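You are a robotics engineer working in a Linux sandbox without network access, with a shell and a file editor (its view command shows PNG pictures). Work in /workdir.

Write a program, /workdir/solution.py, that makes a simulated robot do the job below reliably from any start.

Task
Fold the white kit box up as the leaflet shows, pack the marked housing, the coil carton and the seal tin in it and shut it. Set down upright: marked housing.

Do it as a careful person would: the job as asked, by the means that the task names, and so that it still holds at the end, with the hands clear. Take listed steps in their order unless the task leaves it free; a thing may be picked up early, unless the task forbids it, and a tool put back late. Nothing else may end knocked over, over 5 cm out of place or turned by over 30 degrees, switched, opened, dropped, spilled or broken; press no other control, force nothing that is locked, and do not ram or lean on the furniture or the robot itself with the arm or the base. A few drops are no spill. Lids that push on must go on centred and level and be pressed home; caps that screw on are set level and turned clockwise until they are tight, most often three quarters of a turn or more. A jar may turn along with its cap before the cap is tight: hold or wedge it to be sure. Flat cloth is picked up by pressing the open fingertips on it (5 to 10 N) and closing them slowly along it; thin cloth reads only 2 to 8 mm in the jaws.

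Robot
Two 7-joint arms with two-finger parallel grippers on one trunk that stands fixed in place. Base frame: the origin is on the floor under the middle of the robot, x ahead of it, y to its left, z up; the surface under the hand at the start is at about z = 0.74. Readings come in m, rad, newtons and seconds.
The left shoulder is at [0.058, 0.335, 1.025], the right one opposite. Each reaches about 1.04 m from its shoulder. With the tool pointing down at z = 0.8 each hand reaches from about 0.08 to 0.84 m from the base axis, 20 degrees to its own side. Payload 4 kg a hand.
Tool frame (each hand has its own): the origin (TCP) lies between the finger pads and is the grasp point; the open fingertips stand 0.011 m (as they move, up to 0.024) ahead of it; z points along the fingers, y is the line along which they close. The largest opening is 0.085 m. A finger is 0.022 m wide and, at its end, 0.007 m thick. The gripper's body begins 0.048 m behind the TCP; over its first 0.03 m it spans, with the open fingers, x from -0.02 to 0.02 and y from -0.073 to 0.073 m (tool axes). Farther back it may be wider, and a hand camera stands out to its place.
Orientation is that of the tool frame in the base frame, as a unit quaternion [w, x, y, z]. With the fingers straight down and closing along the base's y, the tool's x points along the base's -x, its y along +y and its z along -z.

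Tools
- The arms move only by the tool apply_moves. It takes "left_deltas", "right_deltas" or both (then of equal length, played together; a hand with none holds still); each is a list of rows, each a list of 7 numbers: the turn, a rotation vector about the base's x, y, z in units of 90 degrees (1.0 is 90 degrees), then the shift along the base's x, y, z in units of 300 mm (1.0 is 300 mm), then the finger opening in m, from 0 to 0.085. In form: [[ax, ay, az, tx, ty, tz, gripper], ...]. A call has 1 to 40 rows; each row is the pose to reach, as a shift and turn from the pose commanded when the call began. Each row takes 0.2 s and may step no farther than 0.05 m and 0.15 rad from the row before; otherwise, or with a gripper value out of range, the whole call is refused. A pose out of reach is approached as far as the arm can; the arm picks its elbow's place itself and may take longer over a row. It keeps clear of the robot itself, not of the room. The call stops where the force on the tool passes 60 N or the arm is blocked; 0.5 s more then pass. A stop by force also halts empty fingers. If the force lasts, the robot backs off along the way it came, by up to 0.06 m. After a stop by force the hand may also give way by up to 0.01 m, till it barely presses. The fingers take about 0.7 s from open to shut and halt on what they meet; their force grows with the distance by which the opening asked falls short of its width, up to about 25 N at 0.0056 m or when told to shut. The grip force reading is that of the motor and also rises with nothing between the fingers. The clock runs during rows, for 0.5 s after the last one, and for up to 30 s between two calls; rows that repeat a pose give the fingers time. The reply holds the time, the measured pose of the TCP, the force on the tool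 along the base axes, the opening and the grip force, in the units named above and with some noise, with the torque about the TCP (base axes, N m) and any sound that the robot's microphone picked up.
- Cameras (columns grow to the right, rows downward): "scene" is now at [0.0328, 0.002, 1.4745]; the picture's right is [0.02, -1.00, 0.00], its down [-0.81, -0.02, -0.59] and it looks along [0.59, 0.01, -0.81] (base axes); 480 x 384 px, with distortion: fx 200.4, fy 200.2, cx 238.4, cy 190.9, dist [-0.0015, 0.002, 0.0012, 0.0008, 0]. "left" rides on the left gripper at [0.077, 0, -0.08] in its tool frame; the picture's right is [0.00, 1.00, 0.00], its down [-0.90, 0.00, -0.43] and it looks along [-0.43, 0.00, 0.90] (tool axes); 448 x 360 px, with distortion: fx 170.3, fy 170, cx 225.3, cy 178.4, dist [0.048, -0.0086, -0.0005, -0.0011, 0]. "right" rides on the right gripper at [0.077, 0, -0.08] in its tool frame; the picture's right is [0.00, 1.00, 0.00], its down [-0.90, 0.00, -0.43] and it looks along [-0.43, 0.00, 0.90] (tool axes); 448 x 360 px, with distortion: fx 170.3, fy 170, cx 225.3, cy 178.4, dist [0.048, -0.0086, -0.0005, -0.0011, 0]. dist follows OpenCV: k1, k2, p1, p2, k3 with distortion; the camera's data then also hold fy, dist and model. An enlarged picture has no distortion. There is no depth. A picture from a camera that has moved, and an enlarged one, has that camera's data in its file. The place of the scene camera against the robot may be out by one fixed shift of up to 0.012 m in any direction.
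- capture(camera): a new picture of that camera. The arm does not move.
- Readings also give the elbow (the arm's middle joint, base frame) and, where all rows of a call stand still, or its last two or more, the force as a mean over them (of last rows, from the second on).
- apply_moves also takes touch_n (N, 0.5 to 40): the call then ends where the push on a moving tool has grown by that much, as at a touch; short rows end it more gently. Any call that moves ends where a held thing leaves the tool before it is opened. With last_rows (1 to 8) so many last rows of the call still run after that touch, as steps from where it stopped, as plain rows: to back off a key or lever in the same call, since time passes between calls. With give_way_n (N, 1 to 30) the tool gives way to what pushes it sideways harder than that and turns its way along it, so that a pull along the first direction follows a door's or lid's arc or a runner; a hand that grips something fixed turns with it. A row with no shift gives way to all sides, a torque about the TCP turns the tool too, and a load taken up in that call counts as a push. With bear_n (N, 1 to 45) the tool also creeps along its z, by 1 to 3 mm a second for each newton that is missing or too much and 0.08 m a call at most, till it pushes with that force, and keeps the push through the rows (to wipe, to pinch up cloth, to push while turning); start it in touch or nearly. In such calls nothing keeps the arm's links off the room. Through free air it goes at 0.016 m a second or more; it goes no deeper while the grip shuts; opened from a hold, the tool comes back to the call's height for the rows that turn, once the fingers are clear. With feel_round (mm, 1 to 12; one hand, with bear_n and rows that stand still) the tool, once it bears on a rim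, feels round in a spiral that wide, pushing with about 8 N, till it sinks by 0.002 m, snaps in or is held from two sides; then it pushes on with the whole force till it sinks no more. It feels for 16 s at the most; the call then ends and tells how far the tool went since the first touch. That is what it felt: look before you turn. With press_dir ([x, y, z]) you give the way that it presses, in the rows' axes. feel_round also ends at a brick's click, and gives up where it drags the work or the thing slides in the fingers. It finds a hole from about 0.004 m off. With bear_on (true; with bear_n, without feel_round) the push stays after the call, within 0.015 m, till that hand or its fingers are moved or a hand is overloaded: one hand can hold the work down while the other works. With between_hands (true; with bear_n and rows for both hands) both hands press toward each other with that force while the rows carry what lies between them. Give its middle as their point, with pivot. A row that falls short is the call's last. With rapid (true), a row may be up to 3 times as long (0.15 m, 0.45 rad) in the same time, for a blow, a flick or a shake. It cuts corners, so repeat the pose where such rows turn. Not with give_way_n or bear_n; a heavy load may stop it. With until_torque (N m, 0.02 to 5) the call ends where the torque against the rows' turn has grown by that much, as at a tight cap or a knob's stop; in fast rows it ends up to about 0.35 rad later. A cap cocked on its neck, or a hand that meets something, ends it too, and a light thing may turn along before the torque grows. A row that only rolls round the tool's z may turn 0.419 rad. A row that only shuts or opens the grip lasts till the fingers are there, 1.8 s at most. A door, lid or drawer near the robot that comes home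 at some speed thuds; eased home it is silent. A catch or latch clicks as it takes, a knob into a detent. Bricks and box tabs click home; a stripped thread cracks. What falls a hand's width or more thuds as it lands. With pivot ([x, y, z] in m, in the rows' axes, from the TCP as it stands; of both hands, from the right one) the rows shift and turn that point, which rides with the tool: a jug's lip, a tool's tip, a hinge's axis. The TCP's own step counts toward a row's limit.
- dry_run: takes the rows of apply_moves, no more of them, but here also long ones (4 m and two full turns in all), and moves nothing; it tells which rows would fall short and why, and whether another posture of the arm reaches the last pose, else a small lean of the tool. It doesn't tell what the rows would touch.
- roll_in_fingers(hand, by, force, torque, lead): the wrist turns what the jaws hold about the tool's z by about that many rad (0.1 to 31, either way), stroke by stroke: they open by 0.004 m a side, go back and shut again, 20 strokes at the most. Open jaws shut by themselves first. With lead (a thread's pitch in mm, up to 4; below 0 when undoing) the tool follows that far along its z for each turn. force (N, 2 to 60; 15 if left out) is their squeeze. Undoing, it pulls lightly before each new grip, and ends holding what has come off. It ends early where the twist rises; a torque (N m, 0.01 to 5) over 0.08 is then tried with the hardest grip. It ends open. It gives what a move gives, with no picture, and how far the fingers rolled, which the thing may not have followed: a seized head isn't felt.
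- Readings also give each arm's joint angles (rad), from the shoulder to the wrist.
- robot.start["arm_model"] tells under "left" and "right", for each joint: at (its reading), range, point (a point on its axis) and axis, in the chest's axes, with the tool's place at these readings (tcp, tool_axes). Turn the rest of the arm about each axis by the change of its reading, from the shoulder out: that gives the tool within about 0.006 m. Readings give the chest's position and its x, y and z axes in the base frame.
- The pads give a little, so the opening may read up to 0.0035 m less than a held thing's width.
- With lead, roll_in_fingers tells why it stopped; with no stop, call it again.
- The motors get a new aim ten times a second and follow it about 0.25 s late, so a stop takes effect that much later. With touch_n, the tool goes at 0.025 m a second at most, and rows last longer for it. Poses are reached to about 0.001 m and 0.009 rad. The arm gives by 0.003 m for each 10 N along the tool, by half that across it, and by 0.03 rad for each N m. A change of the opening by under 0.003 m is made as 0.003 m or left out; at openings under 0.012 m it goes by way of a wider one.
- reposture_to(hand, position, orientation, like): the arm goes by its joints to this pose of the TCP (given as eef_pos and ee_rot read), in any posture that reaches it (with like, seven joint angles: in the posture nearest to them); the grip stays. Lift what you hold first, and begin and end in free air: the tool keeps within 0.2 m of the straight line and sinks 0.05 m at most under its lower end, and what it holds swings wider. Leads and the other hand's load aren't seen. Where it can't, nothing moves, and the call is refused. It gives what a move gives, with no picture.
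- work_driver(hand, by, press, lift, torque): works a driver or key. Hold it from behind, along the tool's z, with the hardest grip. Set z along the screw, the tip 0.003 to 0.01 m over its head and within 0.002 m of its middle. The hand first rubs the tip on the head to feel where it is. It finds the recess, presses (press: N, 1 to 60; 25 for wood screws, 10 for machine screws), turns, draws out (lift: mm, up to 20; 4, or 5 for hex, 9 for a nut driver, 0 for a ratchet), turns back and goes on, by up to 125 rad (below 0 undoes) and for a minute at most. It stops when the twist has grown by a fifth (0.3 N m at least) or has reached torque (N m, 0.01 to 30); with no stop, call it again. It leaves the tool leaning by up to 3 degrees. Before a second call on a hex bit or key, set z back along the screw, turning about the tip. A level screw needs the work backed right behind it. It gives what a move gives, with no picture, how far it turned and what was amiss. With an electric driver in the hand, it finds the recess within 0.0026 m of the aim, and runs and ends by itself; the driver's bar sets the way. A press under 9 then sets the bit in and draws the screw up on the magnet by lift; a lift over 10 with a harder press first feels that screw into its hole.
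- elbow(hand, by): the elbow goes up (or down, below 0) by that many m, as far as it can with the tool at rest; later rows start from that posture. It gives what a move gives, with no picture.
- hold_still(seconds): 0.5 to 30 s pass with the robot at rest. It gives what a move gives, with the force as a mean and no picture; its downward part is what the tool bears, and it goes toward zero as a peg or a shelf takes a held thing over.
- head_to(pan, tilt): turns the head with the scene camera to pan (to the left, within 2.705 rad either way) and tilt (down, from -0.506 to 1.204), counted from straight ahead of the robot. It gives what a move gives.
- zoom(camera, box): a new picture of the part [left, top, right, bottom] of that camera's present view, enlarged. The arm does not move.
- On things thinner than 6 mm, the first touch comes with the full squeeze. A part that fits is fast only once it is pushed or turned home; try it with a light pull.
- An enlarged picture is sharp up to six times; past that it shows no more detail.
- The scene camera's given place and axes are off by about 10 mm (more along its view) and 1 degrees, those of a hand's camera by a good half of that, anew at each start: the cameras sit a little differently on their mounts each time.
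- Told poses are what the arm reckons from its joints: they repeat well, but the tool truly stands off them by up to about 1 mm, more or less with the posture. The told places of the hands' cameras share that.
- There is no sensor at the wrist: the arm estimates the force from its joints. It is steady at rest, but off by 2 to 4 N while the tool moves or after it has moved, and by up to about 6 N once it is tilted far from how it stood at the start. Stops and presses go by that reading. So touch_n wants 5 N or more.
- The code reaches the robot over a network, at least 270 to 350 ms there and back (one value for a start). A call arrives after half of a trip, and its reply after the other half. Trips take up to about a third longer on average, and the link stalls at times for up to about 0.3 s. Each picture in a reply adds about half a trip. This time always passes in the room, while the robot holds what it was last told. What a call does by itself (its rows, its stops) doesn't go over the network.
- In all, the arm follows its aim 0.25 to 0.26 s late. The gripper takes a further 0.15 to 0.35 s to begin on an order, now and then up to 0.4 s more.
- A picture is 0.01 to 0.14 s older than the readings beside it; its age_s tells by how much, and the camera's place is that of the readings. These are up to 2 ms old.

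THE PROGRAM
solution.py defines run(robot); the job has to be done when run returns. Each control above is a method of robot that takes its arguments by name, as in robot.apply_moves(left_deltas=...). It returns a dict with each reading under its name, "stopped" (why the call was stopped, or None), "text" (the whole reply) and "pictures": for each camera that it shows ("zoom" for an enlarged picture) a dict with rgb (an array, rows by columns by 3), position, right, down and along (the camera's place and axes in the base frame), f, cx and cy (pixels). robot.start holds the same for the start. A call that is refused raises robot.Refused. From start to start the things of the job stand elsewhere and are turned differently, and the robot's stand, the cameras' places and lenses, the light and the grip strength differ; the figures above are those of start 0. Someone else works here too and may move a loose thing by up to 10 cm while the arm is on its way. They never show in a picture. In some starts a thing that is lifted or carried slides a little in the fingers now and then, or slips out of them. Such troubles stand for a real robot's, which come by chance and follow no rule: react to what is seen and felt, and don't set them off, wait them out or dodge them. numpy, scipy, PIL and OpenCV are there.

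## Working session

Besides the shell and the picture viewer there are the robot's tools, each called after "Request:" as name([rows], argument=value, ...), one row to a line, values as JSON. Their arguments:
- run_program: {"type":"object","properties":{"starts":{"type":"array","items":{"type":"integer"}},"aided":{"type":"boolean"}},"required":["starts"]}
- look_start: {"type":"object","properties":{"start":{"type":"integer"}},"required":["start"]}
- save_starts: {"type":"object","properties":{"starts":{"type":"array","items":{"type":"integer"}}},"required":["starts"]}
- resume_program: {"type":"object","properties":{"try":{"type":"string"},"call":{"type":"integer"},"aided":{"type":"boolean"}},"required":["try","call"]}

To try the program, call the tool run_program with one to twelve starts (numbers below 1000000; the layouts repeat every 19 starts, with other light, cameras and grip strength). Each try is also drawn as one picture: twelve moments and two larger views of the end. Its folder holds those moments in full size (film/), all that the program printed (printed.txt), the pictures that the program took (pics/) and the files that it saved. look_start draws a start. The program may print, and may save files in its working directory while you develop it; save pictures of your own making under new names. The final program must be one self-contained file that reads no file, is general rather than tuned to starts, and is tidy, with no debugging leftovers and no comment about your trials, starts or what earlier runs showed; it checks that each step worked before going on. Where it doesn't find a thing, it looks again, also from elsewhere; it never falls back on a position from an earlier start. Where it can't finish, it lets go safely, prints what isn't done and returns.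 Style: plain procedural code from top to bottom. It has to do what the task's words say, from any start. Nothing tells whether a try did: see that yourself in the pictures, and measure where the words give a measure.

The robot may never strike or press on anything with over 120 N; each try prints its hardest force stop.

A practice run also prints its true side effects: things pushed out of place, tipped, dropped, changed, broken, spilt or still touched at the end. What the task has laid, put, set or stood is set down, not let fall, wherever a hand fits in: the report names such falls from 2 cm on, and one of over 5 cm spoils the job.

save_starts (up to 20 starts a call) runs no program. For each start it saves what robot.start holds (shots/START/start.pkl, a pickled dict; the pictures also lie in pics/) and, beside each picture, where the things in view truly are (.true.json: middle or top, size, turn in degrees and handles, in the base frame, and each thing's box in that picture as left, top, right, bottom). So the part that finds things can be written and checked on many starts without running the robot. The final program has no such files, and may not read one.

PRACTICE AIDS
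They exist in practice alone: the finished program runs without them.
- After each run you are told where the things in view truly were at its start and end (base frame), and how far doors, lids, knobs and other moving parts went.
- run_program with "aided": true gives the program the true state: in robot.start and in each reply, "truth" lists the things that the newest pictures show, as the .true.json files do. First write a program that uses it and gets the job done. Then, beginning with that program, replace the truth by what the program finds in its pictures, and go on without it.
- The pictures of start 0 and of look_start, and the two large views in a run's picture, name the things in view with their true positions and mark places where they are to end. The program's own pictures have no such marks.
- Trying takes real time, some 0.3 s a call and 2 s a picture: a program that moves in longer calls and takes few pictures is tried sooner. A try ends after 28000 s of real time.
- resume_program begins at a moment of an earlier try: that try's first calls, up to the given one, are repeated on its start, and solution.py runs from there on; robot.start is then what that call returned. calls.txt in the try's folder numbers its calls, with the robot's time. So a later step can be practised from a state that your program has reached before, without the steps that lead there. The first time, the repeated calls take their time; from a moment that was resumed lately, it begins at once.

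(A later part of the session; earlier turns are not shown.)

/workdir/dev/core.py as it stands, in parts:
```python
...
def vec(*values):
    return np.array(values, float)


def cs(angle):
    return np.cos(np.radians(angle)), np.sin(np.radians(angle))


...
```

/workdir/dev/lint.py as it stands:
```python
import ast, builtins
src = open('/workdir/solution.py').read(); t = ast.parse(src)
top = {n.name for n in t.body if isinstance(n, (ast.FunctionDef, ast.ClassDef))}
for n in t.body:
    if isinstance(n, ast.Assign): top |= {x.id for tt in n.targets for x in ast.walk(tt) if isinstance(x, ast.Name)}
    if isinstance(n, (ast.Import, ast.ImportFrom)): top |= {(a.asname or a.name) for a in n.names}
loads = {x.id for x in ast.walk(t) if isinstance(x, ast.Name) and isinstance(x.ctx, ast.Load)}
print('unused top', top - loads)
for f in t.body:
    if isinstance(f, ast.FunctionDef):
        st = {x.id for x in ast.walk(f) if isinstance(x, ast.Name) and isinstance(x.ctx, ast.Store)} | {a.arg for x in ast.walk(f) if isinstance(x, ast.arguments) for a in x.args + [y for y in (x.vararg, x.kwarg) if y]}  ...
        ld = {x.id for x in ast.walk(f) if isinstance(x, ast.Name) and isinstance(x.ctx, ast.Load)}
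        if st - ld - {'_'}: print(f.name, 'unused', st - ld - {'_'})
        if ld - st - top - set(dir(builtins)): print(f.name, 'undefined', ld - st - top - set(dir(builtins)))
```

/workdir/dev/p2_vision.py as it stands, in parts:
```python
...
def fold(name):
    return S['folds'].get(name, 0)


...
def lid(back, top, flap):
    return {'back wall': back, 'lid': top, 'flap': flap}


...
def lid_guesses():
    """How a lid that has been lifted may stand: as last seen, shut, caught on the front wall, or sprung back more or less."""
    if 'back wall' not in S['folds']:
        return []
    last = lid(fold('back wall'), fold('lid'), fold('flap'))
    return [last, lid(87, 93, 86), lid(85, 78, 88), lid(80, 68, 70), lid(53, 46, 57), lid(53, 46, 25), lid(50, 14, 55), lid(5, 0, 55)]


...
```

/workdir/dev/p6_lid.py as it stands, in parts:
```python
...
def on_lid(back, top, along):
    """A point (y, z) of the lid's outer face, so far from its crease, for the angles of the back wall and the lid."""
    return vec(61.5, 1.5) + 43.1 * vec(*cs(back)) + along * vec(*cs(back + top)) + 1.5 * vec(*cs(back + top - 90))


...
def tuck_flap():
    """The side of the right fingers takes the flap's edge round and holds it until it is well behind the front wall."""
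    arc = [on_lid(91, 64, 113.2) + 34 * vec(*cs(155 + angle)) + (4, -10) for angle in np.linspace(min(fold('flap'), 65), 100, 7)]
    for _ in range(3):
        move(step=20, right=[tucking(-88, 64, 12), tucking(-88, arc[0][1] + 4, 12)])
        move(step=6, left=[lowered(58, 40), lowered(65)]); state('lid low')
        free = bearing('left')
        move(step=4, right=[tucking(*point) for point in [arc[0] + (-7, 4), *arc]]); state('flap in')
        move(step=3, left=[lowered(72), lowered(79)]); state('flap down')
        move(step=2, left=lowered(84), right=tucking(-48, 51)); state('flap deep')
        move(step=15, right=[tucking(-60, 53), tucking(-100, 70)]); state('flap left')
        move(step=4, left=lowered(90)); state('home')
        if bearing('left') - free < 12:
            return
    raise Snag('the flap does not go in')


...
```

Request:
resume_program(try="067_start108", call=235, aided=true)

```text
start 108: the program ran to its end; ended at 764 s after 89 calls; force stops 0; side effects: none; picture: runs/069_start108/film.png
truly, at the start (base frame, m): white kit box middle [0.398, 0.152, 0.741], turned 21.0 degrees; marked housing middle [0.637, -0.066, 0.756], turned 129.0 degrees; white kit box inside top [0.397, 0.154, 0.743], turned 21.0 degrees; coil carton middle [0.49, -0.106, 0.755], turned -169.0 degrees; seal tin middle [0.405, -0.111, 0.75], turned 32.0 degrees; red air hose middle [0.46, -0.385, 0.743]; red plug middle [0.341, -0.355, 0.747], turned -90.0 degrees; white kit box right side middle [0.494, 0.188, 0.741], turned to 0.0 degrees (shut 90.0, open 0.0); white kit box right back ear middle [0.465, 0.265, 0.741], turned to 0.0 degrees (shut 90.0, open 0.0); white kit box right front ear middle [0.524, 0.108, 0.741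], turned to -0.0 degrees (shut 90.0, open 0.0); red plug middle [0.341, -0.415, 0.747], turned -90.0 degrees; white kit box back wall middle [0.368, 0.23, 0.741], turned to -0.0 degrees (shut 90.0, open 0.0); white kit box right lid wing middle [0.427, 0.338, 0.741], turned to 0.0 degrees (shut 90.0, open 0.0); white kit box front wall middle [0.427, 0.074, 0.741], turned to -0.0 degrees (shut 90.0, open 0.0); leaflet middle [0.773, 0.239, 0.873], turned -87.0 degrees; white kit box wall top middle [0.436, 0.051, 0.741], turned to -0.0 degrees (shut 90.0, open 0.0)
truly, at the end (base frame, m): white kit box middle [0.475, 0.17, 0.741], turned -1.0 degrees; marked housing middle [0.468, 0.175, 0.759], turned 89.0 degrees; white kit box inside top [0.475, 0.172, 0.743], turned -1.0 degrees; coil carton middle [0.431, 0.178, 0.758], turned -92.0 degrees; seal tin middle [0.516, 0.177, 0.753], turned 9.0 degrees; red plug middle [0.341, -0.355, 0.747], turned -90.0 degrees; red plug middle [0.341, -0.415, 0.747], turned -90.0 degrees; red air hose middle [0.46, -0.385, 0.743]; yellow plug middle [0.341, -0.475, 0.747], turned -90.0 degrees; white kit box left back ear middle [0.419, 0.23, 0.763], turned to 89.3 degrees (shut 90.0, open 0.0); white kit box back wall middle [0.476, 0.233, 0.763], turned to 87.0 degrees (shut 90.0, open 0.0); white kit box right back ear middle [0.534, 0.228, 0.763], turned to 89.3 degrees (shut 90.0, open 0.0); white kit box lid middle [0.475, 0.177, 0.785], turned to 92.8 degrees (shut 90.0, open 0.0); white kit box left lid wing middle [0.399, 0.176, 0.769], turned to 91.7 degrees (shut 90.0, open 0.0); white kit box left side middle [0.393, 0.172, 0.763], turned to 89.1 degrees (shut 90.0, open 0.0); white kit box right lid wing middle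 [0.552, 0.173, 0.769], turned to 90.8 degrees (shut 90.0, open 0.0)
truly, parts that move: white kit box right side turns from 90 (shut) to 0 (open) degrees: 0 at the start, 0 to 89.1 on the way, 89.1 at the end; white kit box right back ear turns from 90 (shut) to 0 (open) degrees: 0 at the start, 0 to 90.1 on the way, 89.3 at the end; white kit box right front ear turns from 90 (shut) to 0 (open) degrees: -0 at the start, -0 to -0 on the way, -0 at the end; white kit box back wall turns from 90 (shut) to 0 (open) degrees: -0 at the start, -0 to 90.6 on the way, 87 at the end; white kit box right lid wing turns from 90 (shut) to 0 (open) degrees: 0 at the start, 0 to 92.5 on the way, 90.8 at the end; white kit box front wall turns from 90 (shut) to 0 (open) degrees: -0 at the start, -0 to 90.6 on the way, 89.3 at the end; white kit box wall top turns from 90 (shut) to 0 (open) degrees: -0 at the start, -0 to 88.5 on the way, 87.8 at the end; white kit box lid flap turns from 90 (shut) to 0 (open) degrees: 54.7 at the start, 21.8 to 112.7 on the way, 86.6 at the end
Could not shut the lid: the lid does not stay shut.
Could not shut the lid: the lid does not stay shut.
The box is folded, packed and shut.
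```

```bash
cd /workdir; cat runs/069_*/log.txt | sed -E 's/ (Ls|Rs|LFe|RFe|LBe|RBe|F|I|T)=[0-9-]+//g' | cut -c1-170 | tail -n +13
```

```text
  lid low t598 B=91 Lid=64 Fl=54 Lw=93 Rw=92 off 0.2,-2.1,0.3 | L 1,31,56 F-1,0,1 g81 R 0,-99,67 F-0,-1,0 g0
  flap in t603 B=88 Lid=66 Fl=106 Lw=93 Rw=92 off 0.2,-1.8,0.3 | L 1,31,56 F-2,1,2 g81 R -0,-57,49 F0,-4,-0 g0
  flap down t604 B=88 Lid=74 Fl=109 Lw=93 Rw=92 off 0.2,-1.8,0.3 | L 0,29,51 F-2,2,2 g82 R -1,-58,48 F0,-4,0 g0
  flap deep t606 B=88 Lid=74 Fl=106 Lw=93 Rw=92 off 0.2,-1.8,0.3 | L 0,29,51 F-2,2,2 g81 R -0,-59,49 F-0,-3,0 g0
  flap left t607 B=91 Lid=71 Fl=61 Lw=93 Rw=92 off 0.1,-1.9,0.2 | L 0,29,51 F-2,1,0 g81 R -0,-111,68 F1,1,-0 g0
  home t609 B=91 Lid=86 Fl=29 Lw=93 Rw=92 off 0.1,-1.9,0.2 | L 1,27,37 F-4,1,8 g82 R -0,-111,68 F0,1,0 g0
  look v4 moved 0.5 q0.85 s1.00 err 0.5,-1.4,0.4 B=53(52) Lid=51(51) Fl=17(44)
  shut t629 B=52 Lid=51 Fl=44 Lw=93 Rw=92 off 0.5,-1.4,0.4 | L -76,277,251 F-0,-1,-1 g85 R -67,-553,250 F-0,1,0 g85
SNAG shut the lid the lid does not stay shut
  look v6 moved 1.7 q0.87 s1.00 err 0.2,-1.3,0.4 B=52(52) Lid=52(51) Fl=16(44)
  look v7 moved 0.1 q0.86 s1.00 err 0.2,-1.4,0.4 B=53(?) Lid=51(51) Fl=18(44)
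  look v8 moved 0.1 q0.79 s0.86 err 0.1,-1.4,0.4 B=53(?) Lid=51(51) Fl=20(44)
  press f0 2 k 1.5 t650 Lid=51 Fl=44 Lw=93 off 0.1,-1.4,0.4 | L -76,277,251 F0,-1,0 g85 R -1,-60,47 F-8,-6,28 g0
  behind t657 B=52 Lid=50 Lw=93 Rw=92 off 0.4,-0.6,0.3 | L 0,125,63 F-2,-2,0 g80 R 0,-59,48 F-7,-5,27 g0
  lid 52 t661 B=87 Lid=56 Fl=44 Lw=93 Rw=92 off 0.8,-0.7,0.6 | L 0,35,63 F-1,-0,0 g81 R 0,-59,47 F-7,-5,27 g0
  lid low t666 B=84 Lid=72 Fl=44 Lw=93 Rw=92 off 0.9,-3.1,-0.4 | L 0,31,55 F-1,1,0 g80 R -0,-99,88 F-0,-0,-1 g0
  flap in t670 B=84 Lid=72 Fl=44 Lw=93 Rw=92 off 0.8,-3.1,-0.4 | L -0,30,55 F-1,1,0 g80 R 0,-106,68 F-0,-1,2 g0
  flap down t671 B=86 Lid=83 Fl=44 Lw=93 Rw=92 off 0.9,-3.1,-0.4 | L 0,28,46 F-1,0,1 g80 R 0,-106,68 F-0,-1,2 g0
  flap deep t673 B=87 Lid=86 Fl=43 Lw=93 Rw=92 off 0.9,-3.1,-0.4 | L 0,27,41 F-1,-0,2 g81 R 0,-106,68 F-0,-1,2 g0
  flap left t674 B=87 Lid=86 Fl=43 Lw=93 Rw=92 off 0.9,-3.1,-0.4 | L 0,27,41 F-1,-0,2 g81 R 0,-106,68 F-0,-1,2 g0
  home t675 B=89 Lid=88 Fl=25 Lw=93 Rw=92 off 0.9,-3.1,-0.4 | L -0,26,37 F-3,1,8 g82 R 0,-106,68 F-0,-1,2 g0
  look v9 moved 1.5 q0.79 s1.00 err 0.2,-1.7,0.2 B=55(52) Lid=51(53) Fl=30(40)
  shut t694 B=52 Lid=53 Fl=40 Lw=93 Rw=92 off 0.2,-1.7,0.2 | L -80,277,250 F-0,-0,-1 g85 R -65,-553,251 F1,-0,1 g85
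SNAG shut the lid the lid does not stay shut
  look v11 moved 1.4 q0.89 s1.00 err 0.1,-1.5,0.2 B=54(52) Lid=52(53) Fl=40(40)
  look v12 moved 0.2 q0.89 s1.00 err -0.0,-1.6,0.0 B=54(?) Lid=52(53) Fl=40(40)
  look v13 moved 0.3 q0.85 s0.86 err 0.2,-1.4,-0.2 B=53(?) Lid=53(53) Fl=41(40)
  press f0 1 k 1.7 t716 Lid=53 Fl=40 Lw=93 off 0.2,-1.4,-0.2 | L -80,278,251 F0,1,-1 g85 R -1,-60,47 F-7,-8,27 g0
  behind t723 B=52 Lid=52 Lw=93 Rw=92 off 0.6,-1.2,-0.1 | L -1,125,63 F-1,-1,-0 g80 R -0,-59,47 F-6,-7,27 g0
  lid 52 t727 B=86 Lid=57 Fl=40 Lw=93 Rw=91 off 0.4,-0.8,-0.1 | L 0,35,63 F-3,1,-0 g81 R -0,-59,47 F-5,-6,27 g0
  lid low t732 B=84 Lid=72 Fl=40 Lw=92 Rw=91 off 0.4,-4.2,-0.1 | L -0,31,56 F-1,-0,-0 g80 R -0,-98,76 F-1,-1,-1 g0
  flap in t737 B=84 Lid=72 Fl=104 Lw=92 Rw=91 off 0.1,-4.2,-0.4 | L -0,30,56 F-2,1,1 g81 R -1,-58,49 F2,-5,2 g0
  flap down t739 B=86 Lid=81 Fl=113 Lw=92 Rw=91 off 0.5,-4.1,-0.1 | L -0,27,48 F-2,1,6 g82 R -1,-58,48 F-0,-5,1 g0
  flap deep t740 B=86 Lid=86 Fl=94 Lw=92 Rw=91 off 0.4,0.2,-0.1 | L 1,28,42 F-1,2,4 g82 R -1,-60,47 F-1,-4,1 g0
   STOP stopped in row 3 (left hand): the held thing left the tool; the comman
  flap left t743 B=86 Lid=87 Fl=90 Lw=92 Rw=91 off 0.5,-0.4,-0.2 | L 0,27,41 F-1,-1,2 g81 R -0,-111,69 F-1,0,1 g0
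  home t744 B=87 Lid=93 Fl=87 Lw=92 Rw=91 off 0.5,-0.4,-0.2 | L -0,27,34 F-1,-1,2 g81 R -0,-111,68 F-1,0,1 g0
  look v14 moved 1.0 q0.92 s1.00 err 0.2,-1.3,0.3 B=90(87) Lid=93(93) Fl=87(87)
  shut t763 B=87 Lid=93 Fl=87 Lw=92 Rw=91 off 0.2,-1.3,0.3 | L -82,276,250 F1,-0,0 g85 R -63,-553,251 F1,-0,2 g85
end t763 cpu 9
```

```bash
cd /workdir; python3 - <<'EOF'
def sub(f, a, b):
    s = open(f).read(); assert s.count(a) == 1, (f, a, s.count(a)); open(f, 'w').write(s.replace(a, b))
sub('dev/p6_lid.py', "    arc = [on_lid(91, 64, 113.2) + 34 * vec(*cs(155 + angle)) + (4, -10) for angle in np.linspace(min(fold('flap'), 65), 100, 7)]\n",
"    angles = np.linspace(np.clip(fold('flap'), 42, 62), 100, 7)\n    arc = [on_lid(91, 64, 113.2) + 34 * vec(*cs(155 + angle)) + (4, -10) for angle in angles]\n")
sub('dev/p2_vision.py', "lid(53, 46, 25)", "lid(53, 50, 40)")
EOF
python3 dev/mk.py "_l, _t = lowered, tucking; n = [0]
def lw(top, lean=None):
    if top == 65: n[0] += 1
    return _l(73.7 if n[0] == 1 and top in (79, 84) else top, lean)
globals().update(lowered=lw)
job_from('shut the lid')" 67:108 'shut the lid'
```

```text
/workdir/runs/067_start108 537.0 call ['235']
```

Request:
resume_program(try="067_start108", call=235, aided=true)

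```text
start 108: the program ran to its end; ended at 628 s after 36 calls; force stops 0; side effects: none; picture: runs/070_start108/film.png
truly, at the start (base frame, m): white kit box middle [0.398, 0.152, 0.741], turned 21.0 degrees; marked housing middle [0.637, -0.066, 0.756], turned 129.0 degrees; white kit box inside top [0.397, 0.154, 0.743], turned 21.0 degrees; coil carton middle [0.49, -0.106, 0.755], turned -169.0 degrees; seal tin middle [0.405, -0.111, 0.75], turned 32.0 degrees; red air hose middle [0.46, -0.385, 0.743]; red plug middle [0.341, -0.355, 0.747], turned -90.0 degrees; white kit box right side middle [0.494, 0.188, 0.741], turned to 0.0 degrees (shut 90.0, open 0.0); white kit box right back ear middle [0.465, 0.265, 0.741], turned to 0.0 degrees (shut 90.0, open 0.0); white kit box right front ear middle [0.524, 0.108, 0.741], turned to -0.0 degrees (shut 90.0, open 0.0); red plug middle [0.341, -0.415, 0.747], turned -90.0 degrees; white kit box back wall middle [0.368, 0.23, 0.741], turned to -0.0 degrees (shut 90.0, open 0.0); white kit box right lid wing middle [0.427, 0.338, 0.741], turned to 0.0 degrees (shut 90.0, open 0.0); white kit box front wall middle [0.427, 0.074, 0.741], turned to -0.0 degrees (shut 90.0, open 0.0); leaflet middle [0.773, 0.239, 0.873], turned -87.0 degrees; white kit box wall top middle [0.436, 0.051, 0.741], turned to -0.0 degrees (shut 90.0, open 0.0)
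truly, at the end (base frame, m): white kit box middle [0.473, 0.17, 0.741], turned -1.0 degrees; marked housing middle [0.466, 0.174, 0.759], turned 89.0 degrees; white kit box inside top [0.473, 0.172, 0.743], turned -1.0 degrees; coil carton middle [0.428, 0.177, 0.758], turned -91.0 degrees; seal tin middle [0.514, 0.176, 0.753], turned 10.0 degrees; red plug middle [0.341, -0.355, 0.747], turned -90.0 degrees; red plug middle [0.341, -0.415, 0.747], turned -90.0 degrees; red air hose middle [0.46, -0.385, 0.743]; yellow plug middle [0.341, -0.475, 0.747], turned -90.0 degrees; white kit box left back ear middle [0.416, 0.229, 0.763], turned to 89.3 degrees (shut 90.0, open 0.0); white kit box back wall middle [0.474, 0.233, 0.763], turned to 87.0 degrees (shut 90.0, open 0.0); white kit box right back ear middle [0.531, 0.228, 0.763], turned to 89.3 degrees (shut 90.0, open 0.0); white kit box lid middle [0.473, 0.177, 0.785], turned to 92.7 degrees (shut 90.0, open 0.0); white kit box left lid wing middle [0.397, 0.175, 0.769], turned to 92.9 degrees (shut 90.0, open 0.0); white kit box left side middle [0.391, 0.171, 0.763], turned to 89.1 degrees (shut 90.0, open 0.0); white kit box right lid wing middle [0.549, 0.174, 0.769], turned to 92.4 degrees (shut 90.0, open 0.0)
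truly, parts that move: white kit box right side turns from 90 (shut) to 0 (open) degrees: 0 at the start, 0 to 89.1 on the way, 89.1 at the end; white kit box right back ear turns from 90 (shut) to 0 (open) degrees: 0 at the start, 0 to 90.1 on the way, 89.3 at the end; white kit box right front ear turns from 90 (shut) to 0 (open) degrees: -0 at the start, -0 to -0 on the way, -0 at the end; white kit box back wall turns from 90 (shut) to 0 (open) degrees: -0 at the start, -0 to 90.6 on the way, 87 at the end; white kit box right lid wing turns from 90 (shut) to 0 (open) degrees: 0 at the start, 0 to 92.5 on the way, 92.4 at the end; white kit box front wall turns from 90 (shut) to 0 (open) degrees: -0 at the start, -0 to 90.6 on the way, 89.3 at the end; white kit box wall top turns from 90 (shut) to 0 (open) degrees: -0 at the start, -0 to 88.5 on the way, 88.3 at the end; white kit box lid flap turns from 90 (shut) to 0 (open) degrees: 54.7 at the start, 54.3 to 110.3 on the way, 86.7 at the end
The box is folded, packed and shut.
```

```bash
cd /workdir; cat runs/070_*/log.txt | sed -E 's/ (Ls|Rs|LFe|RFe|LBe|RBe|F|I|T|Lw|Rw)=[0-9-]+//g' | cut -c1-170 | tail -n +13
```

```text
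  lid low t598 B=91 Lid=64 Fl=54 off -0.2,-2.7,-0.3 | L 1,31,56 F-2,-1,1 g81 R -0,-99,67 F0,0,0 g0
  flap in t602 B=88 Lid=66 Fl=108 off -0.2,-2.4,-0.3 | L 0,31,56 F-2,1,0 g81 R 0,-57,49 F1,-4,1 g0
  flap down t604 B=87 Lid=76 Fl=110 off -0.2,-2.4,-0.3 | L 1,29,50 F-2,2,4 g82 R -1,-57,48 F0,-4,1 g0
  flap deep t605 B=87 Lid=76 Fl=108 off -0.2,-2.4,-0.3 | L 1,29,50 F-2,1,4 g82 R -1,-59,49 F0,-3,0 g0
  flap left t606 B=87 Lid=76 Fl=94 off 0.1,-2.3,-0.5 | L 1,29,49 F-1,1,2 g81 R -0,-111,68 F-0,0,-0 g0
  home t608 B=88 Lid=91 Fl=89 off 0.3,-2.3,-0.5 | L 1,28,34 F-2,1,2 g81 R -0,-111,68 F-0,0,-0 g0
  look v4 moved 1.0 q0.91 s1.00 err 0.3,-1.6,-0.1 B=90(87) Lid=95(93) Fl=102(87)
  shut t628 B=87 Lid=93 Fl=87 off 0.3,-1.6,-0.1 | L -77,278,250 F0,-0,-0 g85 R -67,-553,251 F-1,-0,1 g85
end t628 cpu 1
```

```bash
cd /workdir && python3 dev/mk.py && python3 dev/lint.py; wc solution.py; awk 'length>140' solution.py | wc -l; grep -n -i -E "debug|truth|TODO|start [0-9]|run [0-9]|trial|open\(|pickle|savez|imwrite" solution.py
```

```text
unused top {'run'}
 1425  8637 64964 solution.py
0
```

```bash
cd /workdir && sed -n 1,420p solution.py
```

```text
"""Folds the white kit box up as its leaflet shows, packs it and shuts it.

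Lengths are in mm, angles in degrees and forces in N. The box frame has its origin on the table
under the middle of the box's floor, y toward the lid and z up.
"""
import re

import cv2
import numpy as np
from scipy.optimize import least_squares
from scipy.spatial.transform import Rotation as Rot

HANDS = ('left', 'right')
SIDE = {'left': 1, 'right': -1}
PARK = {'left': (400, 450, 1000), 'right': (400, -380, 1000)}
POSTURE = {'left': (-1.2, 0.38, -1.15, 1.79, 0.37, 1.21, 2.39), 'right': (-1.09, 0.36, -1.24, 1.84, 0.37, 1.2, 2.18)}
SHOULDER = {'left': (58, 335, 1025), 'right': (58, -335, 1025)}
WRIST = 310  # behind the TCP
PAN, TILT = 0.12, 1.03  # the head's, in rad
CARD = 3.0
ITEMS = {'marked housing': (58, 27, 22), 'coil carton': (50, 36, 30), 'seal tin': (48, 48, 21)}
LABEL_RADIUS = 21.0  # of the tin's green label

# What is known so far: the robot, its last reply, the hands' aims, the box's place and its folds.
S = {}


class Snag(Exception):
    """A step did not go as it should."""


# ---------------------------------------------------------------- poses

def vec(*values):
    return np.array(values, float)


def cs(angle):
    return np.cos(np.radians(angle)), np.sin(np.radians(angle))


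def wrap(angle):
    return (angle + 180) % 360 - 180


def about_z(angle):
    return Rot.from_euler('z', angle, degrees=True)


def to_base(points, place=None):
    x, y, yaw = S['place'] if place is None else place
    return about_z(yaw).apply(points) + (x, y, S['table'])


def to_box(points):
    x, y, yaw = S['place']
    return about_z(-yaw).apply(np.asarray(points) - (x, y, S['table']))


def reach_of_tips(gap):
    """How far the fingertips stand ahead of the TCP."""
    return np.sqrt(57.5 ** 2 - (gap / 2 - 5.5) ** 2) - 34.3


def down(yaw=0, lean=0, toward=0):
    """The tool pointing down, turned by yaw, its body leaning toward a direction in the plane."""
    c, s = cs(toward)
    return Rot.from_rotvec(lean * vec(-s, c, 0), degrees=True) * about_z(yaw) * Rot.from_euler('y', 180, degrees=True)


def base_pose(point, turn, gap=0, offset=(0, 0, 0)):
    """The pose that brings a point of the tool (offset from between the fingertips) to a point of the base frame.

    The hand leans forward where its wrist would come nearer to a shoulder than the elbow allows.
    """
    while True:
        tcp = np.asarray(point) - turn.apply(vec(*offset) + (0, 0, reach_of_tips(gap)))
        if min(np.linalg.norm(tcp - turn.apply([0, 0, WRIST]) - SHOULDER[hand]) for hand in HANDS) > 256:
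            return tcp, turn, gap
        turn = Rot.from_euler('y', 0.5, degrees=True) * turn


def pose(point, turn, gap=0, offset=(0, 0, 0)):
    """The same with point and turn given in the box frame."""
    return base_pose(to_base(vec(*point)), about_z(S['place'][2]) * turn, gap, offset)


def shifted(hand, by):
    """The hand's present aim, shifted along the box's axes."""
    point, turn, gap = S[hand]
    return point + about_z(S['place'][2]).apply(vec(*by)), turn, gap


def measured(hand):
    reply = S['reply']
    w, x, y, z = reply[hand + '_ee_rot']
    gap = float(np.clip(1000 * reply[hand + '_gripper_width'], 0, 85))
    return 1000 * vec(*reply[hand + '_eef_pos']), Rot.from_quat([x, y, z, w]), gap


def tips(hand):
    """Where the middle between the fingertips is, in the base frame."""
    point, turn, gap = measured(hand)
    return point + turn.apply([0, 0, reach_of_tips(gap)])


def bearing(hand):
    """The upward force on the hand."""
    return S['reply'][hand + '_wrist_force'][2]


# ---------------------------------------------------------------- moving

def cut_into_rows(paths, step):
    """Equally long lists of poses for the hands, no two neighbours farther apart than a row may go."""
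    rows = {hand: [S[hand]] for hand in paths}
    for i in range(max(map(len, paths.values()))):
        legs = {hand: (rows[hand][-1], path[min(i, len(path) - 1)]) for hand, path in paths.items()}
        count = max(max(np.linalg.norm(b[0] - a[0]) / step, (b[1] * a[1].inv()).magnitude() / 0.13) for a, b in legs.values())
        count = max(1, int(np.ceil(count - 1e-6)))
        for hand, (a, b) in legs.items():
            turn = (b[1] * a[1].inv()).as_rotvec()
            for share in np.arange(1, count + 1) / count:
                rows[hand].append((a[0] + share * (b[0] - a[0]), Rot.from_rotvec(share * turn) * a[1], b[2]))
    return {hand: rows[hand][1:] for hand in rows}


def as_deltas(hand, rows):
    start, start_turn, _ = S[hand]
    return [np.r_[(turn * start_turn.inv()).as_rotvec() / (np.pi / 2), (point - start) / 300, gap / 1000].tolist()
            for point, turn, gap in rows]


def move(step=35, touch=None, roughly=False, **paths):
    """Takes one hand or both through a pose or a list of poses. With touch, tells whether it ended at a touch."""
    rows = cut_into_rows({hand: path if isinstance(path, list) else [path] for hand, path in paths.items()}, step)
    options = {'touch_n': touch} if touch else {}
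    while any(rows.values()):
        count = sum(np.cumprod([all((rows[hand][i][1] * S[hand][1].inv()).magnitude() < 2.8 for hand in rows)
                                for i in range(min(40, max(map(len, rows.values()))))]))
        deltas = {hand + '_deltas': as_deltas(hand, rows[hand][:count]) for hand in rows}
        reply = S['reply'] = S['robot'].apply_moves(**deltas, **options)
        S['heard'] += str(reply.get('heard', ''))
        stop, short = reply['stopped'], re.search(r'(left|right) hand out of reach.*?row (\d+)', reply['text'])
        if stop:
            aims = {hand: S[hand] for hand in HANDS}
            for hand in HANDS:
                S[hand] = (*measured(hand)[:2], aims[hand][2])
            if touch and 'as was asked' in stop:
                return True
            if 'held thing left' not in stop:
                raise Snag(stop)
            # Card that slides off a finger ends a call too, and both hands' aims are then set anew.
            done = int(re.search(r'row (\d+)', stop).group(1)) - 1
            rows = cut_into_rows({hand: rows[hand][done:] if hand in rows else [aims[hand]] for hand in HANDS}, step)
            continue
        done = int(short.group(2)) if short else count
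        for hand in rows:
            S[hand], rows[hand] = rows[hand][done - 1], rows[hand][done:]
        if short:
            hand = short.group(1)
            missing = np.linalg.norm(S[hand][0] - measured(hand)[0])
            S[hand] = (*measured(hand)[:2], S[hand][2])
            if missing > (25 if rows[hand] else 4):
                if roughly:
                    return False
                raise Snag('the %s hand does not reach' % hand)
            rows = cut_into_rows(rows, step)
    return False


def wait(seconds):
    S['reply'] = S['robot'].hold_still(seconds=seconds)


def raised(hand, height):
    """The hand's present aim, moved straight up until its fingertips are at least that high over the table."""
    point, turn, gap = S[hand]
    now = (point + turn.apply([0, 0, reach_of_tips(gap)]))[2] - S['table']
    return point + (0, 0, max(0, height - now)), turn, gap


def way_back(hand, goal, height):
    """The way straight up and on to a goal pose, turning the way round that takes the wrist off its stop."""
    lifted = raised(hand, height)
    wound = np.degrees(2.0 - S['reply'][hand + '_joint angles'][6])
    if wound < 120:
        return [lifted, goal]
    return [lifted, ((lifted[0] + goal[0]) / 2, about_z(-SIDE[hand] * wound / 2) * lifted[1], goal[2]), goal]


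def park(hands=HANDS):
    """Takes hands up and out of the head's view of the table."""
    move(**{hand: way_back(hand, (vec(*PARK[hand]), down(40 * SIDE[hand]), 85), 110) for hand in hands})


def turn_head(pan):
    if pan != S['pan']:
        S['robot'].head_to(pan=pan, tilt=TILT)
        S['pan'], S['head'] = pan, camera_of(S['robot'].capture(camera='scene')['pictures']['scene'], 'scene')


def get_ready():
    """Parks the arms in a posture that leaves the wrists room to turn, and turns the head to the table."""
    move(roughly=True, **{hand: (vec(*PARK[hand]), down(40 * SIDE[hand]), 85) for hand in HANDS})
    for hand in HANDS:
        if np.abs(vec(*S['reply'][hand + '_joint angles']) - POSTURE[hand]).max() > 1.2:
            S[hand] = vec(*PARK[hand]), down(40 * SIDE[hand]), 85
            x, y, z, w = S[hand][1].as_quat()
            S['reply'] = S['robot'].reposture_to(hand=hand, position=(S[hand][0] / 1000).tolist(),
                                                 orientation=[w, x, y, z], like=list(POSTURE[hand]))
    turn_head(PAN)


# ---------------------------------------------------------------- the box's shape

def box_panels():
    """Each panel's parent, a point on its crease, the way it points away from that, and its outline on the flat blank."""
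    def mirrored(*half):
        return list(half) + [(-x, y) for x, y in reversed(half)]

    panels = {
        'floor': (None, (0, 0), (0, 1), mirrored((81.5, -61.5), (81.5, 61.5))),
        'front wall': ('floor', (0, -61.5), (0, -1), mirrored((81.5, -61.5), (81.5, -104.5))),
        'wall top': ('front wall', (0, -104.5), (0, -1), mirrored((78.3, -104.5), (78.3, -111.3))),
        'inner wall': ('wall top', (0, -111.3), (0, -1), mirrored(
            (77.5, -111.3), (74.5, -151), (61, -151), (60, -153.5), (28, -153.5), (27, -151))),
        'back wall': ('floor', (0, 61.5), (0, 1), mirrored((80.7, 61.5), (80.7, 104.6))),
        'lid': ('back wall', (0, 104.6), (0, 1), mirrored((77.3, 104.6), (77.3, 217.8))),
        'flap': ('lid', (0, 217.8), (0, 1), mirrored((71.5, 217.8), (60.5, 251.8))),
    }
    for sx in (-1, 1):
        def sided(*points):
            return [(sx * x, y) for x, y in points]

        panels['side', sx] = ('floor', (sx * 81.5, 0), (sx, 0), sided((81.5, -58.3), (123.3, -58.3), (123.3, 58.3), (81.5, 58.3)))
        panels['wing', sx] = ('lid', (sx * 77.3, 0), (sx, 0), sided(
            (77.3, 110), (88, 116), (98, 125), (106, 136), (111.3, 148), (111.3, 197), (77.3, 210)))
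        for sy, end in ((-1, 112.3), (1, 107.7)):
            panels['ear', sx, sy] = (('side', sx), (0, sy * 58.3), (0, sy), sided(
                (83.7, sy * 58.3), (122, sy * 58.3), (122, sy * (end - 19.3)), (112, sy * end), (83.7, sy * end)))
    return panels


def cut_edges(name):
    """For each edge of a panel: is it bare cut card (dark), and not a crease (white)?"""
    outline = np.array(PANELS[name][3])
    middles = (outline + np.roll(outline, -1, 0)) / 2
    creases = [(at, way) for other, (parent, at, way, _) in PANELS.items() if parent and name in (other, parent)]
    return np.all([np.abs((middles - at) @ way) > 0.1 for at, way in creases], 0)


PANELS = box_panels()
BLANK_MIDDLE = (0, 50)
CUT = {name: cut_edges(name) for name in PANELS}


def fold(name):
    return S['folds'].get(name, 0)


def front(wall, top, inner):
    return {'front wall': wall, 'wall top': top, 'inner wall': inner}


def lid(back, top, flap):
    return {'back wall': back, 'lid': top, 'flap': flap}


def folded(folds):
    """The under and upper face of each panel in the box frame, for the given fold angles."""
    frames, faces = {None: (np.eye(3), np.zeros(3))}, {}
    for name, (parent, at, way, outline) in PANELS.items():
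        turn, shift = frames[parent]
        if folds.get(name):
            fold = cv2.Rodrigues(np.radians(folds[name]) * vec(way[1], -way[0], 0))[0]
            crease = vec(*at, CARD / 2)
            turn, shift = turn @ fold, shift + turn @ (crease - fold @ crease)
        frames[name] = turn, shift
        under = np.array(outline) @ turn[:, :2].T + shift
        faces[name] = under, under + CARD * turn[:, 2]
    return faces


# ---------------------------------------------------------------- pictures

def camera_of(picture, name):
    return {'name': name, 'rgb': picture['rgb'], 'at': 1000 * vec(*picture['position']), 'f': picture['f'],
            'axes': np.array([picture['right'], picture['down'], picture['along']], float),
            'centre': vec(picture['cx'], picture['cy'])}


def project(view, points, error=None):
    """Pixels of base-frame points, allowing for the camera's error: a shift, a turn and a change of focal length in per cent."""
    error = S['error'][view['name']] if error is None else error
    seen = (np.asarray(points) - view['at']) @ view['axes'].T - error[:3]
    seen = seen @ cv2.Rodrigues(np.radians(error[3:6]))[0]
    return view['f'] * (1 + error[6] / 100) * seen[..., :2] / np.maximum(seen[..., 2:], 20) + view['centre']


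def ramp(values, low, high):
    return np.clip((values - low) / (high - low), 0, 1)


def colours(image):
    """The colours of the white card and of the table in a picture that shows both."""
    pixels = image[::3, ::3].reshape(-1, 3)
    warmth = pixels[:, 0] / (pixels[:, 2] + 10)
    wood = np.median(pixels[warmth >= np.percentile(warmth, 80)], 0)
    bright = pixels[pixels.min(1) >= min(1.9 * wood[2], np.percentile(pixels.min(1), 98))]
    return np.median(bright[bright[:, 1] >= np.median(bright[:, 1])], 0), wood


def whiteness(image, wood, enough):
    """1 on white card, which is paler than the table by enough; 0 on the table, on cut edges and on coloured things."""
    grey = wood.min() / wood.max()
    pale = (image.min(2) / image.max(2) - grey) / (1 - grey)
    return (ramp(pale, 0.3, enough) * ramp(image.min(2), 0.8 * wood.min(), 1.2 * wood.min())).astype(np.float32)


def clear_of_robot(view):
    """1 where neither arm stands in the picture."""
    def corners(x, y, z):
        return np.array([(i, j, k) for i in x for j in y for k in z], float)

    clear = np.ones(view['rgb'].shape[:2], np.uint8)
    for hand in HANDS:
        point, turn, gap = measured(hand)
        parts = [np.r_[corners((-16, 16), (side * (gap / 2 - 4), side * (gap / 2 + 16)), [reach_of_tips(gap) + 4]),
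                       corners((-22, 22), (0, side * (gap / 4 + 56)), [-45, -80])] for side in (-1, 1)]
        if hand != view['name']:
            parts += [corners((-44, 44), (-46, 46), (-55, -160)), corners((0, 102), (-22, 22), (-62, -112)),
                      corners((0, 92), (-54, 54), (-140, -200)), corners((-50, 50), (-50, 50), (-140, -360))]
        parts = [point + turn.apply(part) for part in parts]
        if hand != view['name']:
            cube = corners(*[(-52, 52)] * 3)
            parts.append(np.r_[cube + point + turn.apply([0, 0, -310]), cube + 1000 * vec(*S['reply'][hand + '_elbow'])])
        for part in parts:
            if ((part - view['at']) @ view['axes'][2]).min() > 0:
                cv2.fillConvexPoly(clear, cv2.convexHull(project(view, part).astype(np.int32)), 0)
    return clear.astype(np.float32)


def worked_up(view, shows_card):
    """A view with the maps that the searches need; its image is balanced so that the white card reads 1."""
    image = cv2.GaussianBlur(view['rgb'].astype(np.float32), (0, 0), 0.6) + 1
    if shows_card:
        S['colours'][view['name']] = colours(image)
    card, wood = S['colours'][view['name']]
    # The head also sees walls in shade; the hands see the table's sheen.
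    white = whiteness(image / card, wood / card, 0.6 if view['name'] == 'scene' else 0.85)
    return {**view, 'image': image / card, 'wood': wood / card, 'white': white, 'clear': clear_of_robot(view)}


def take(name, frame, shows_card=True):
    reply = S['robot'].zoom(camera=name, box=[int(edge) for edge in frame])
    return worked_up(camera_of(reply['pictures']['zoom'], name), shows_card)


def head_view(points):
    """The head's picture of a group of base-frame points."""
    size = vec(*S['head']['rgb'].shape[1::-1])
    pixels = project(S['head'], points)
    half = size * np.clip((np.ptp(pixels, axis=0) / size).max(), 1 / 6, 1) / 2
    middle = np.clip((pixels.min(0) + pixels.max(0)) / 2, half, size - half)
    return take('scene', np.r_[middle - half, middle + half])


# ---------------------------------------------------------------- finding the box

def drawn(view, place, folds, error=None):
    """The whiteness that the box would have in a view."""
    height, width = view['white'].shape
    canvas = np.zeros((2 * height, 2 * width), np.uint8)
    c, s = cs(place[2])
    turn, shift = np.array([[c, s, 0], [-s, c, 0], [0, 0, 1]]), vec(place[0], place[1], S['table'])
    eye = (view['at'] - shift) @ turn.T
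    faces = folded(folds)
    for name in sorted(faces, key=lambda n: (faces[n][0][:, 2].max() > 8, -np.linalg.norm(faces[n][0].mean(0) - eye))):
        under, upper = faces[name]
        far, near = (under, upper) if (eye - under[0]) @ (upper[0] - under[0]) > 0 else (upper, under)
        far, near = np.round(32 * project(view, np.array([far, near]) @ turn + shift, error) + 8).astype(np.int32)
        for i, cut in enumerate(CUT[name]):
            j = (i + 1) % len(near)
            cv2.fillConvexPoly(canvas, np.array([near[i], near[j], far[j], far[i]]), 0 if cut else 255, shift=4)
        cv2.fillPoly(canvas, [near], 255, shift=4)
    return cv2.resize(canvas, (width, height), interpolation=cv2.INTER_AREA).astype(np.float32) / 255


def mismatch(view, place, folds, blur, error=None):
    """The picture less the drawn box, blurred by so many pixels and thinned out to match."""
    difference = cv2.GaussianBlur(view['clear'] * (view['white'] - drawn(view, place, folds, error)), (0, 0), blur)
    return difference[::int(blur), ::int(blur)].ravel()


def adjust(misfit, values, scales, spreads, blurs):
    """Damped least squares, coarse to fine. misfit(values, blur) is made small; spreads tie the values to their start."""
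    start, values = vec(*values), vec(*values)
    for blur in blurs:
        steps = np.diag(scales) * np.sqrt(blur)
        slopes = np.array([(misfit(values + step, blur) - misfit(values - step, blur)) / (2 * step.sum()) for step in steps])
        used = np.abs(slopes).max(0) > 0
        slopes = slopes[:, used].astype(float)
        for _ in range(4):
            rest = misfit(values, blur)[used]
            weighted = slopes / (1 + (rest / 0.3) ** 2)
            tie = 0.3 / np.square(spreads)
            values -= np.linalg.solve(weighted @ slopes.T + np.diag(tie), weighted @ rest + tie * (values - start))
    return values


def agreement(view, place, folds, blur=4):
    """How well the drawn box's edges show in the picture (1 at best), and the share of them that is in clear view."""
    def edges(image):
        return cv2.GaussianBlur(image, (0, 0), blur) - cv2.GaussianBlur(image, (0, 0), 2.5 * blur)

    expected = edges(drawn(view, place, folds))
    clear = cv2.erode(view['clear'], np.ones((int(5 * blur),) * 2))
    in_view = (clear * expected ** 2).sum() + 1e-6
    return (clear * expected * edges(view['white'])).sum() / in_view, in_view / ((expected ** 2).sum() + 1e-6)
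```

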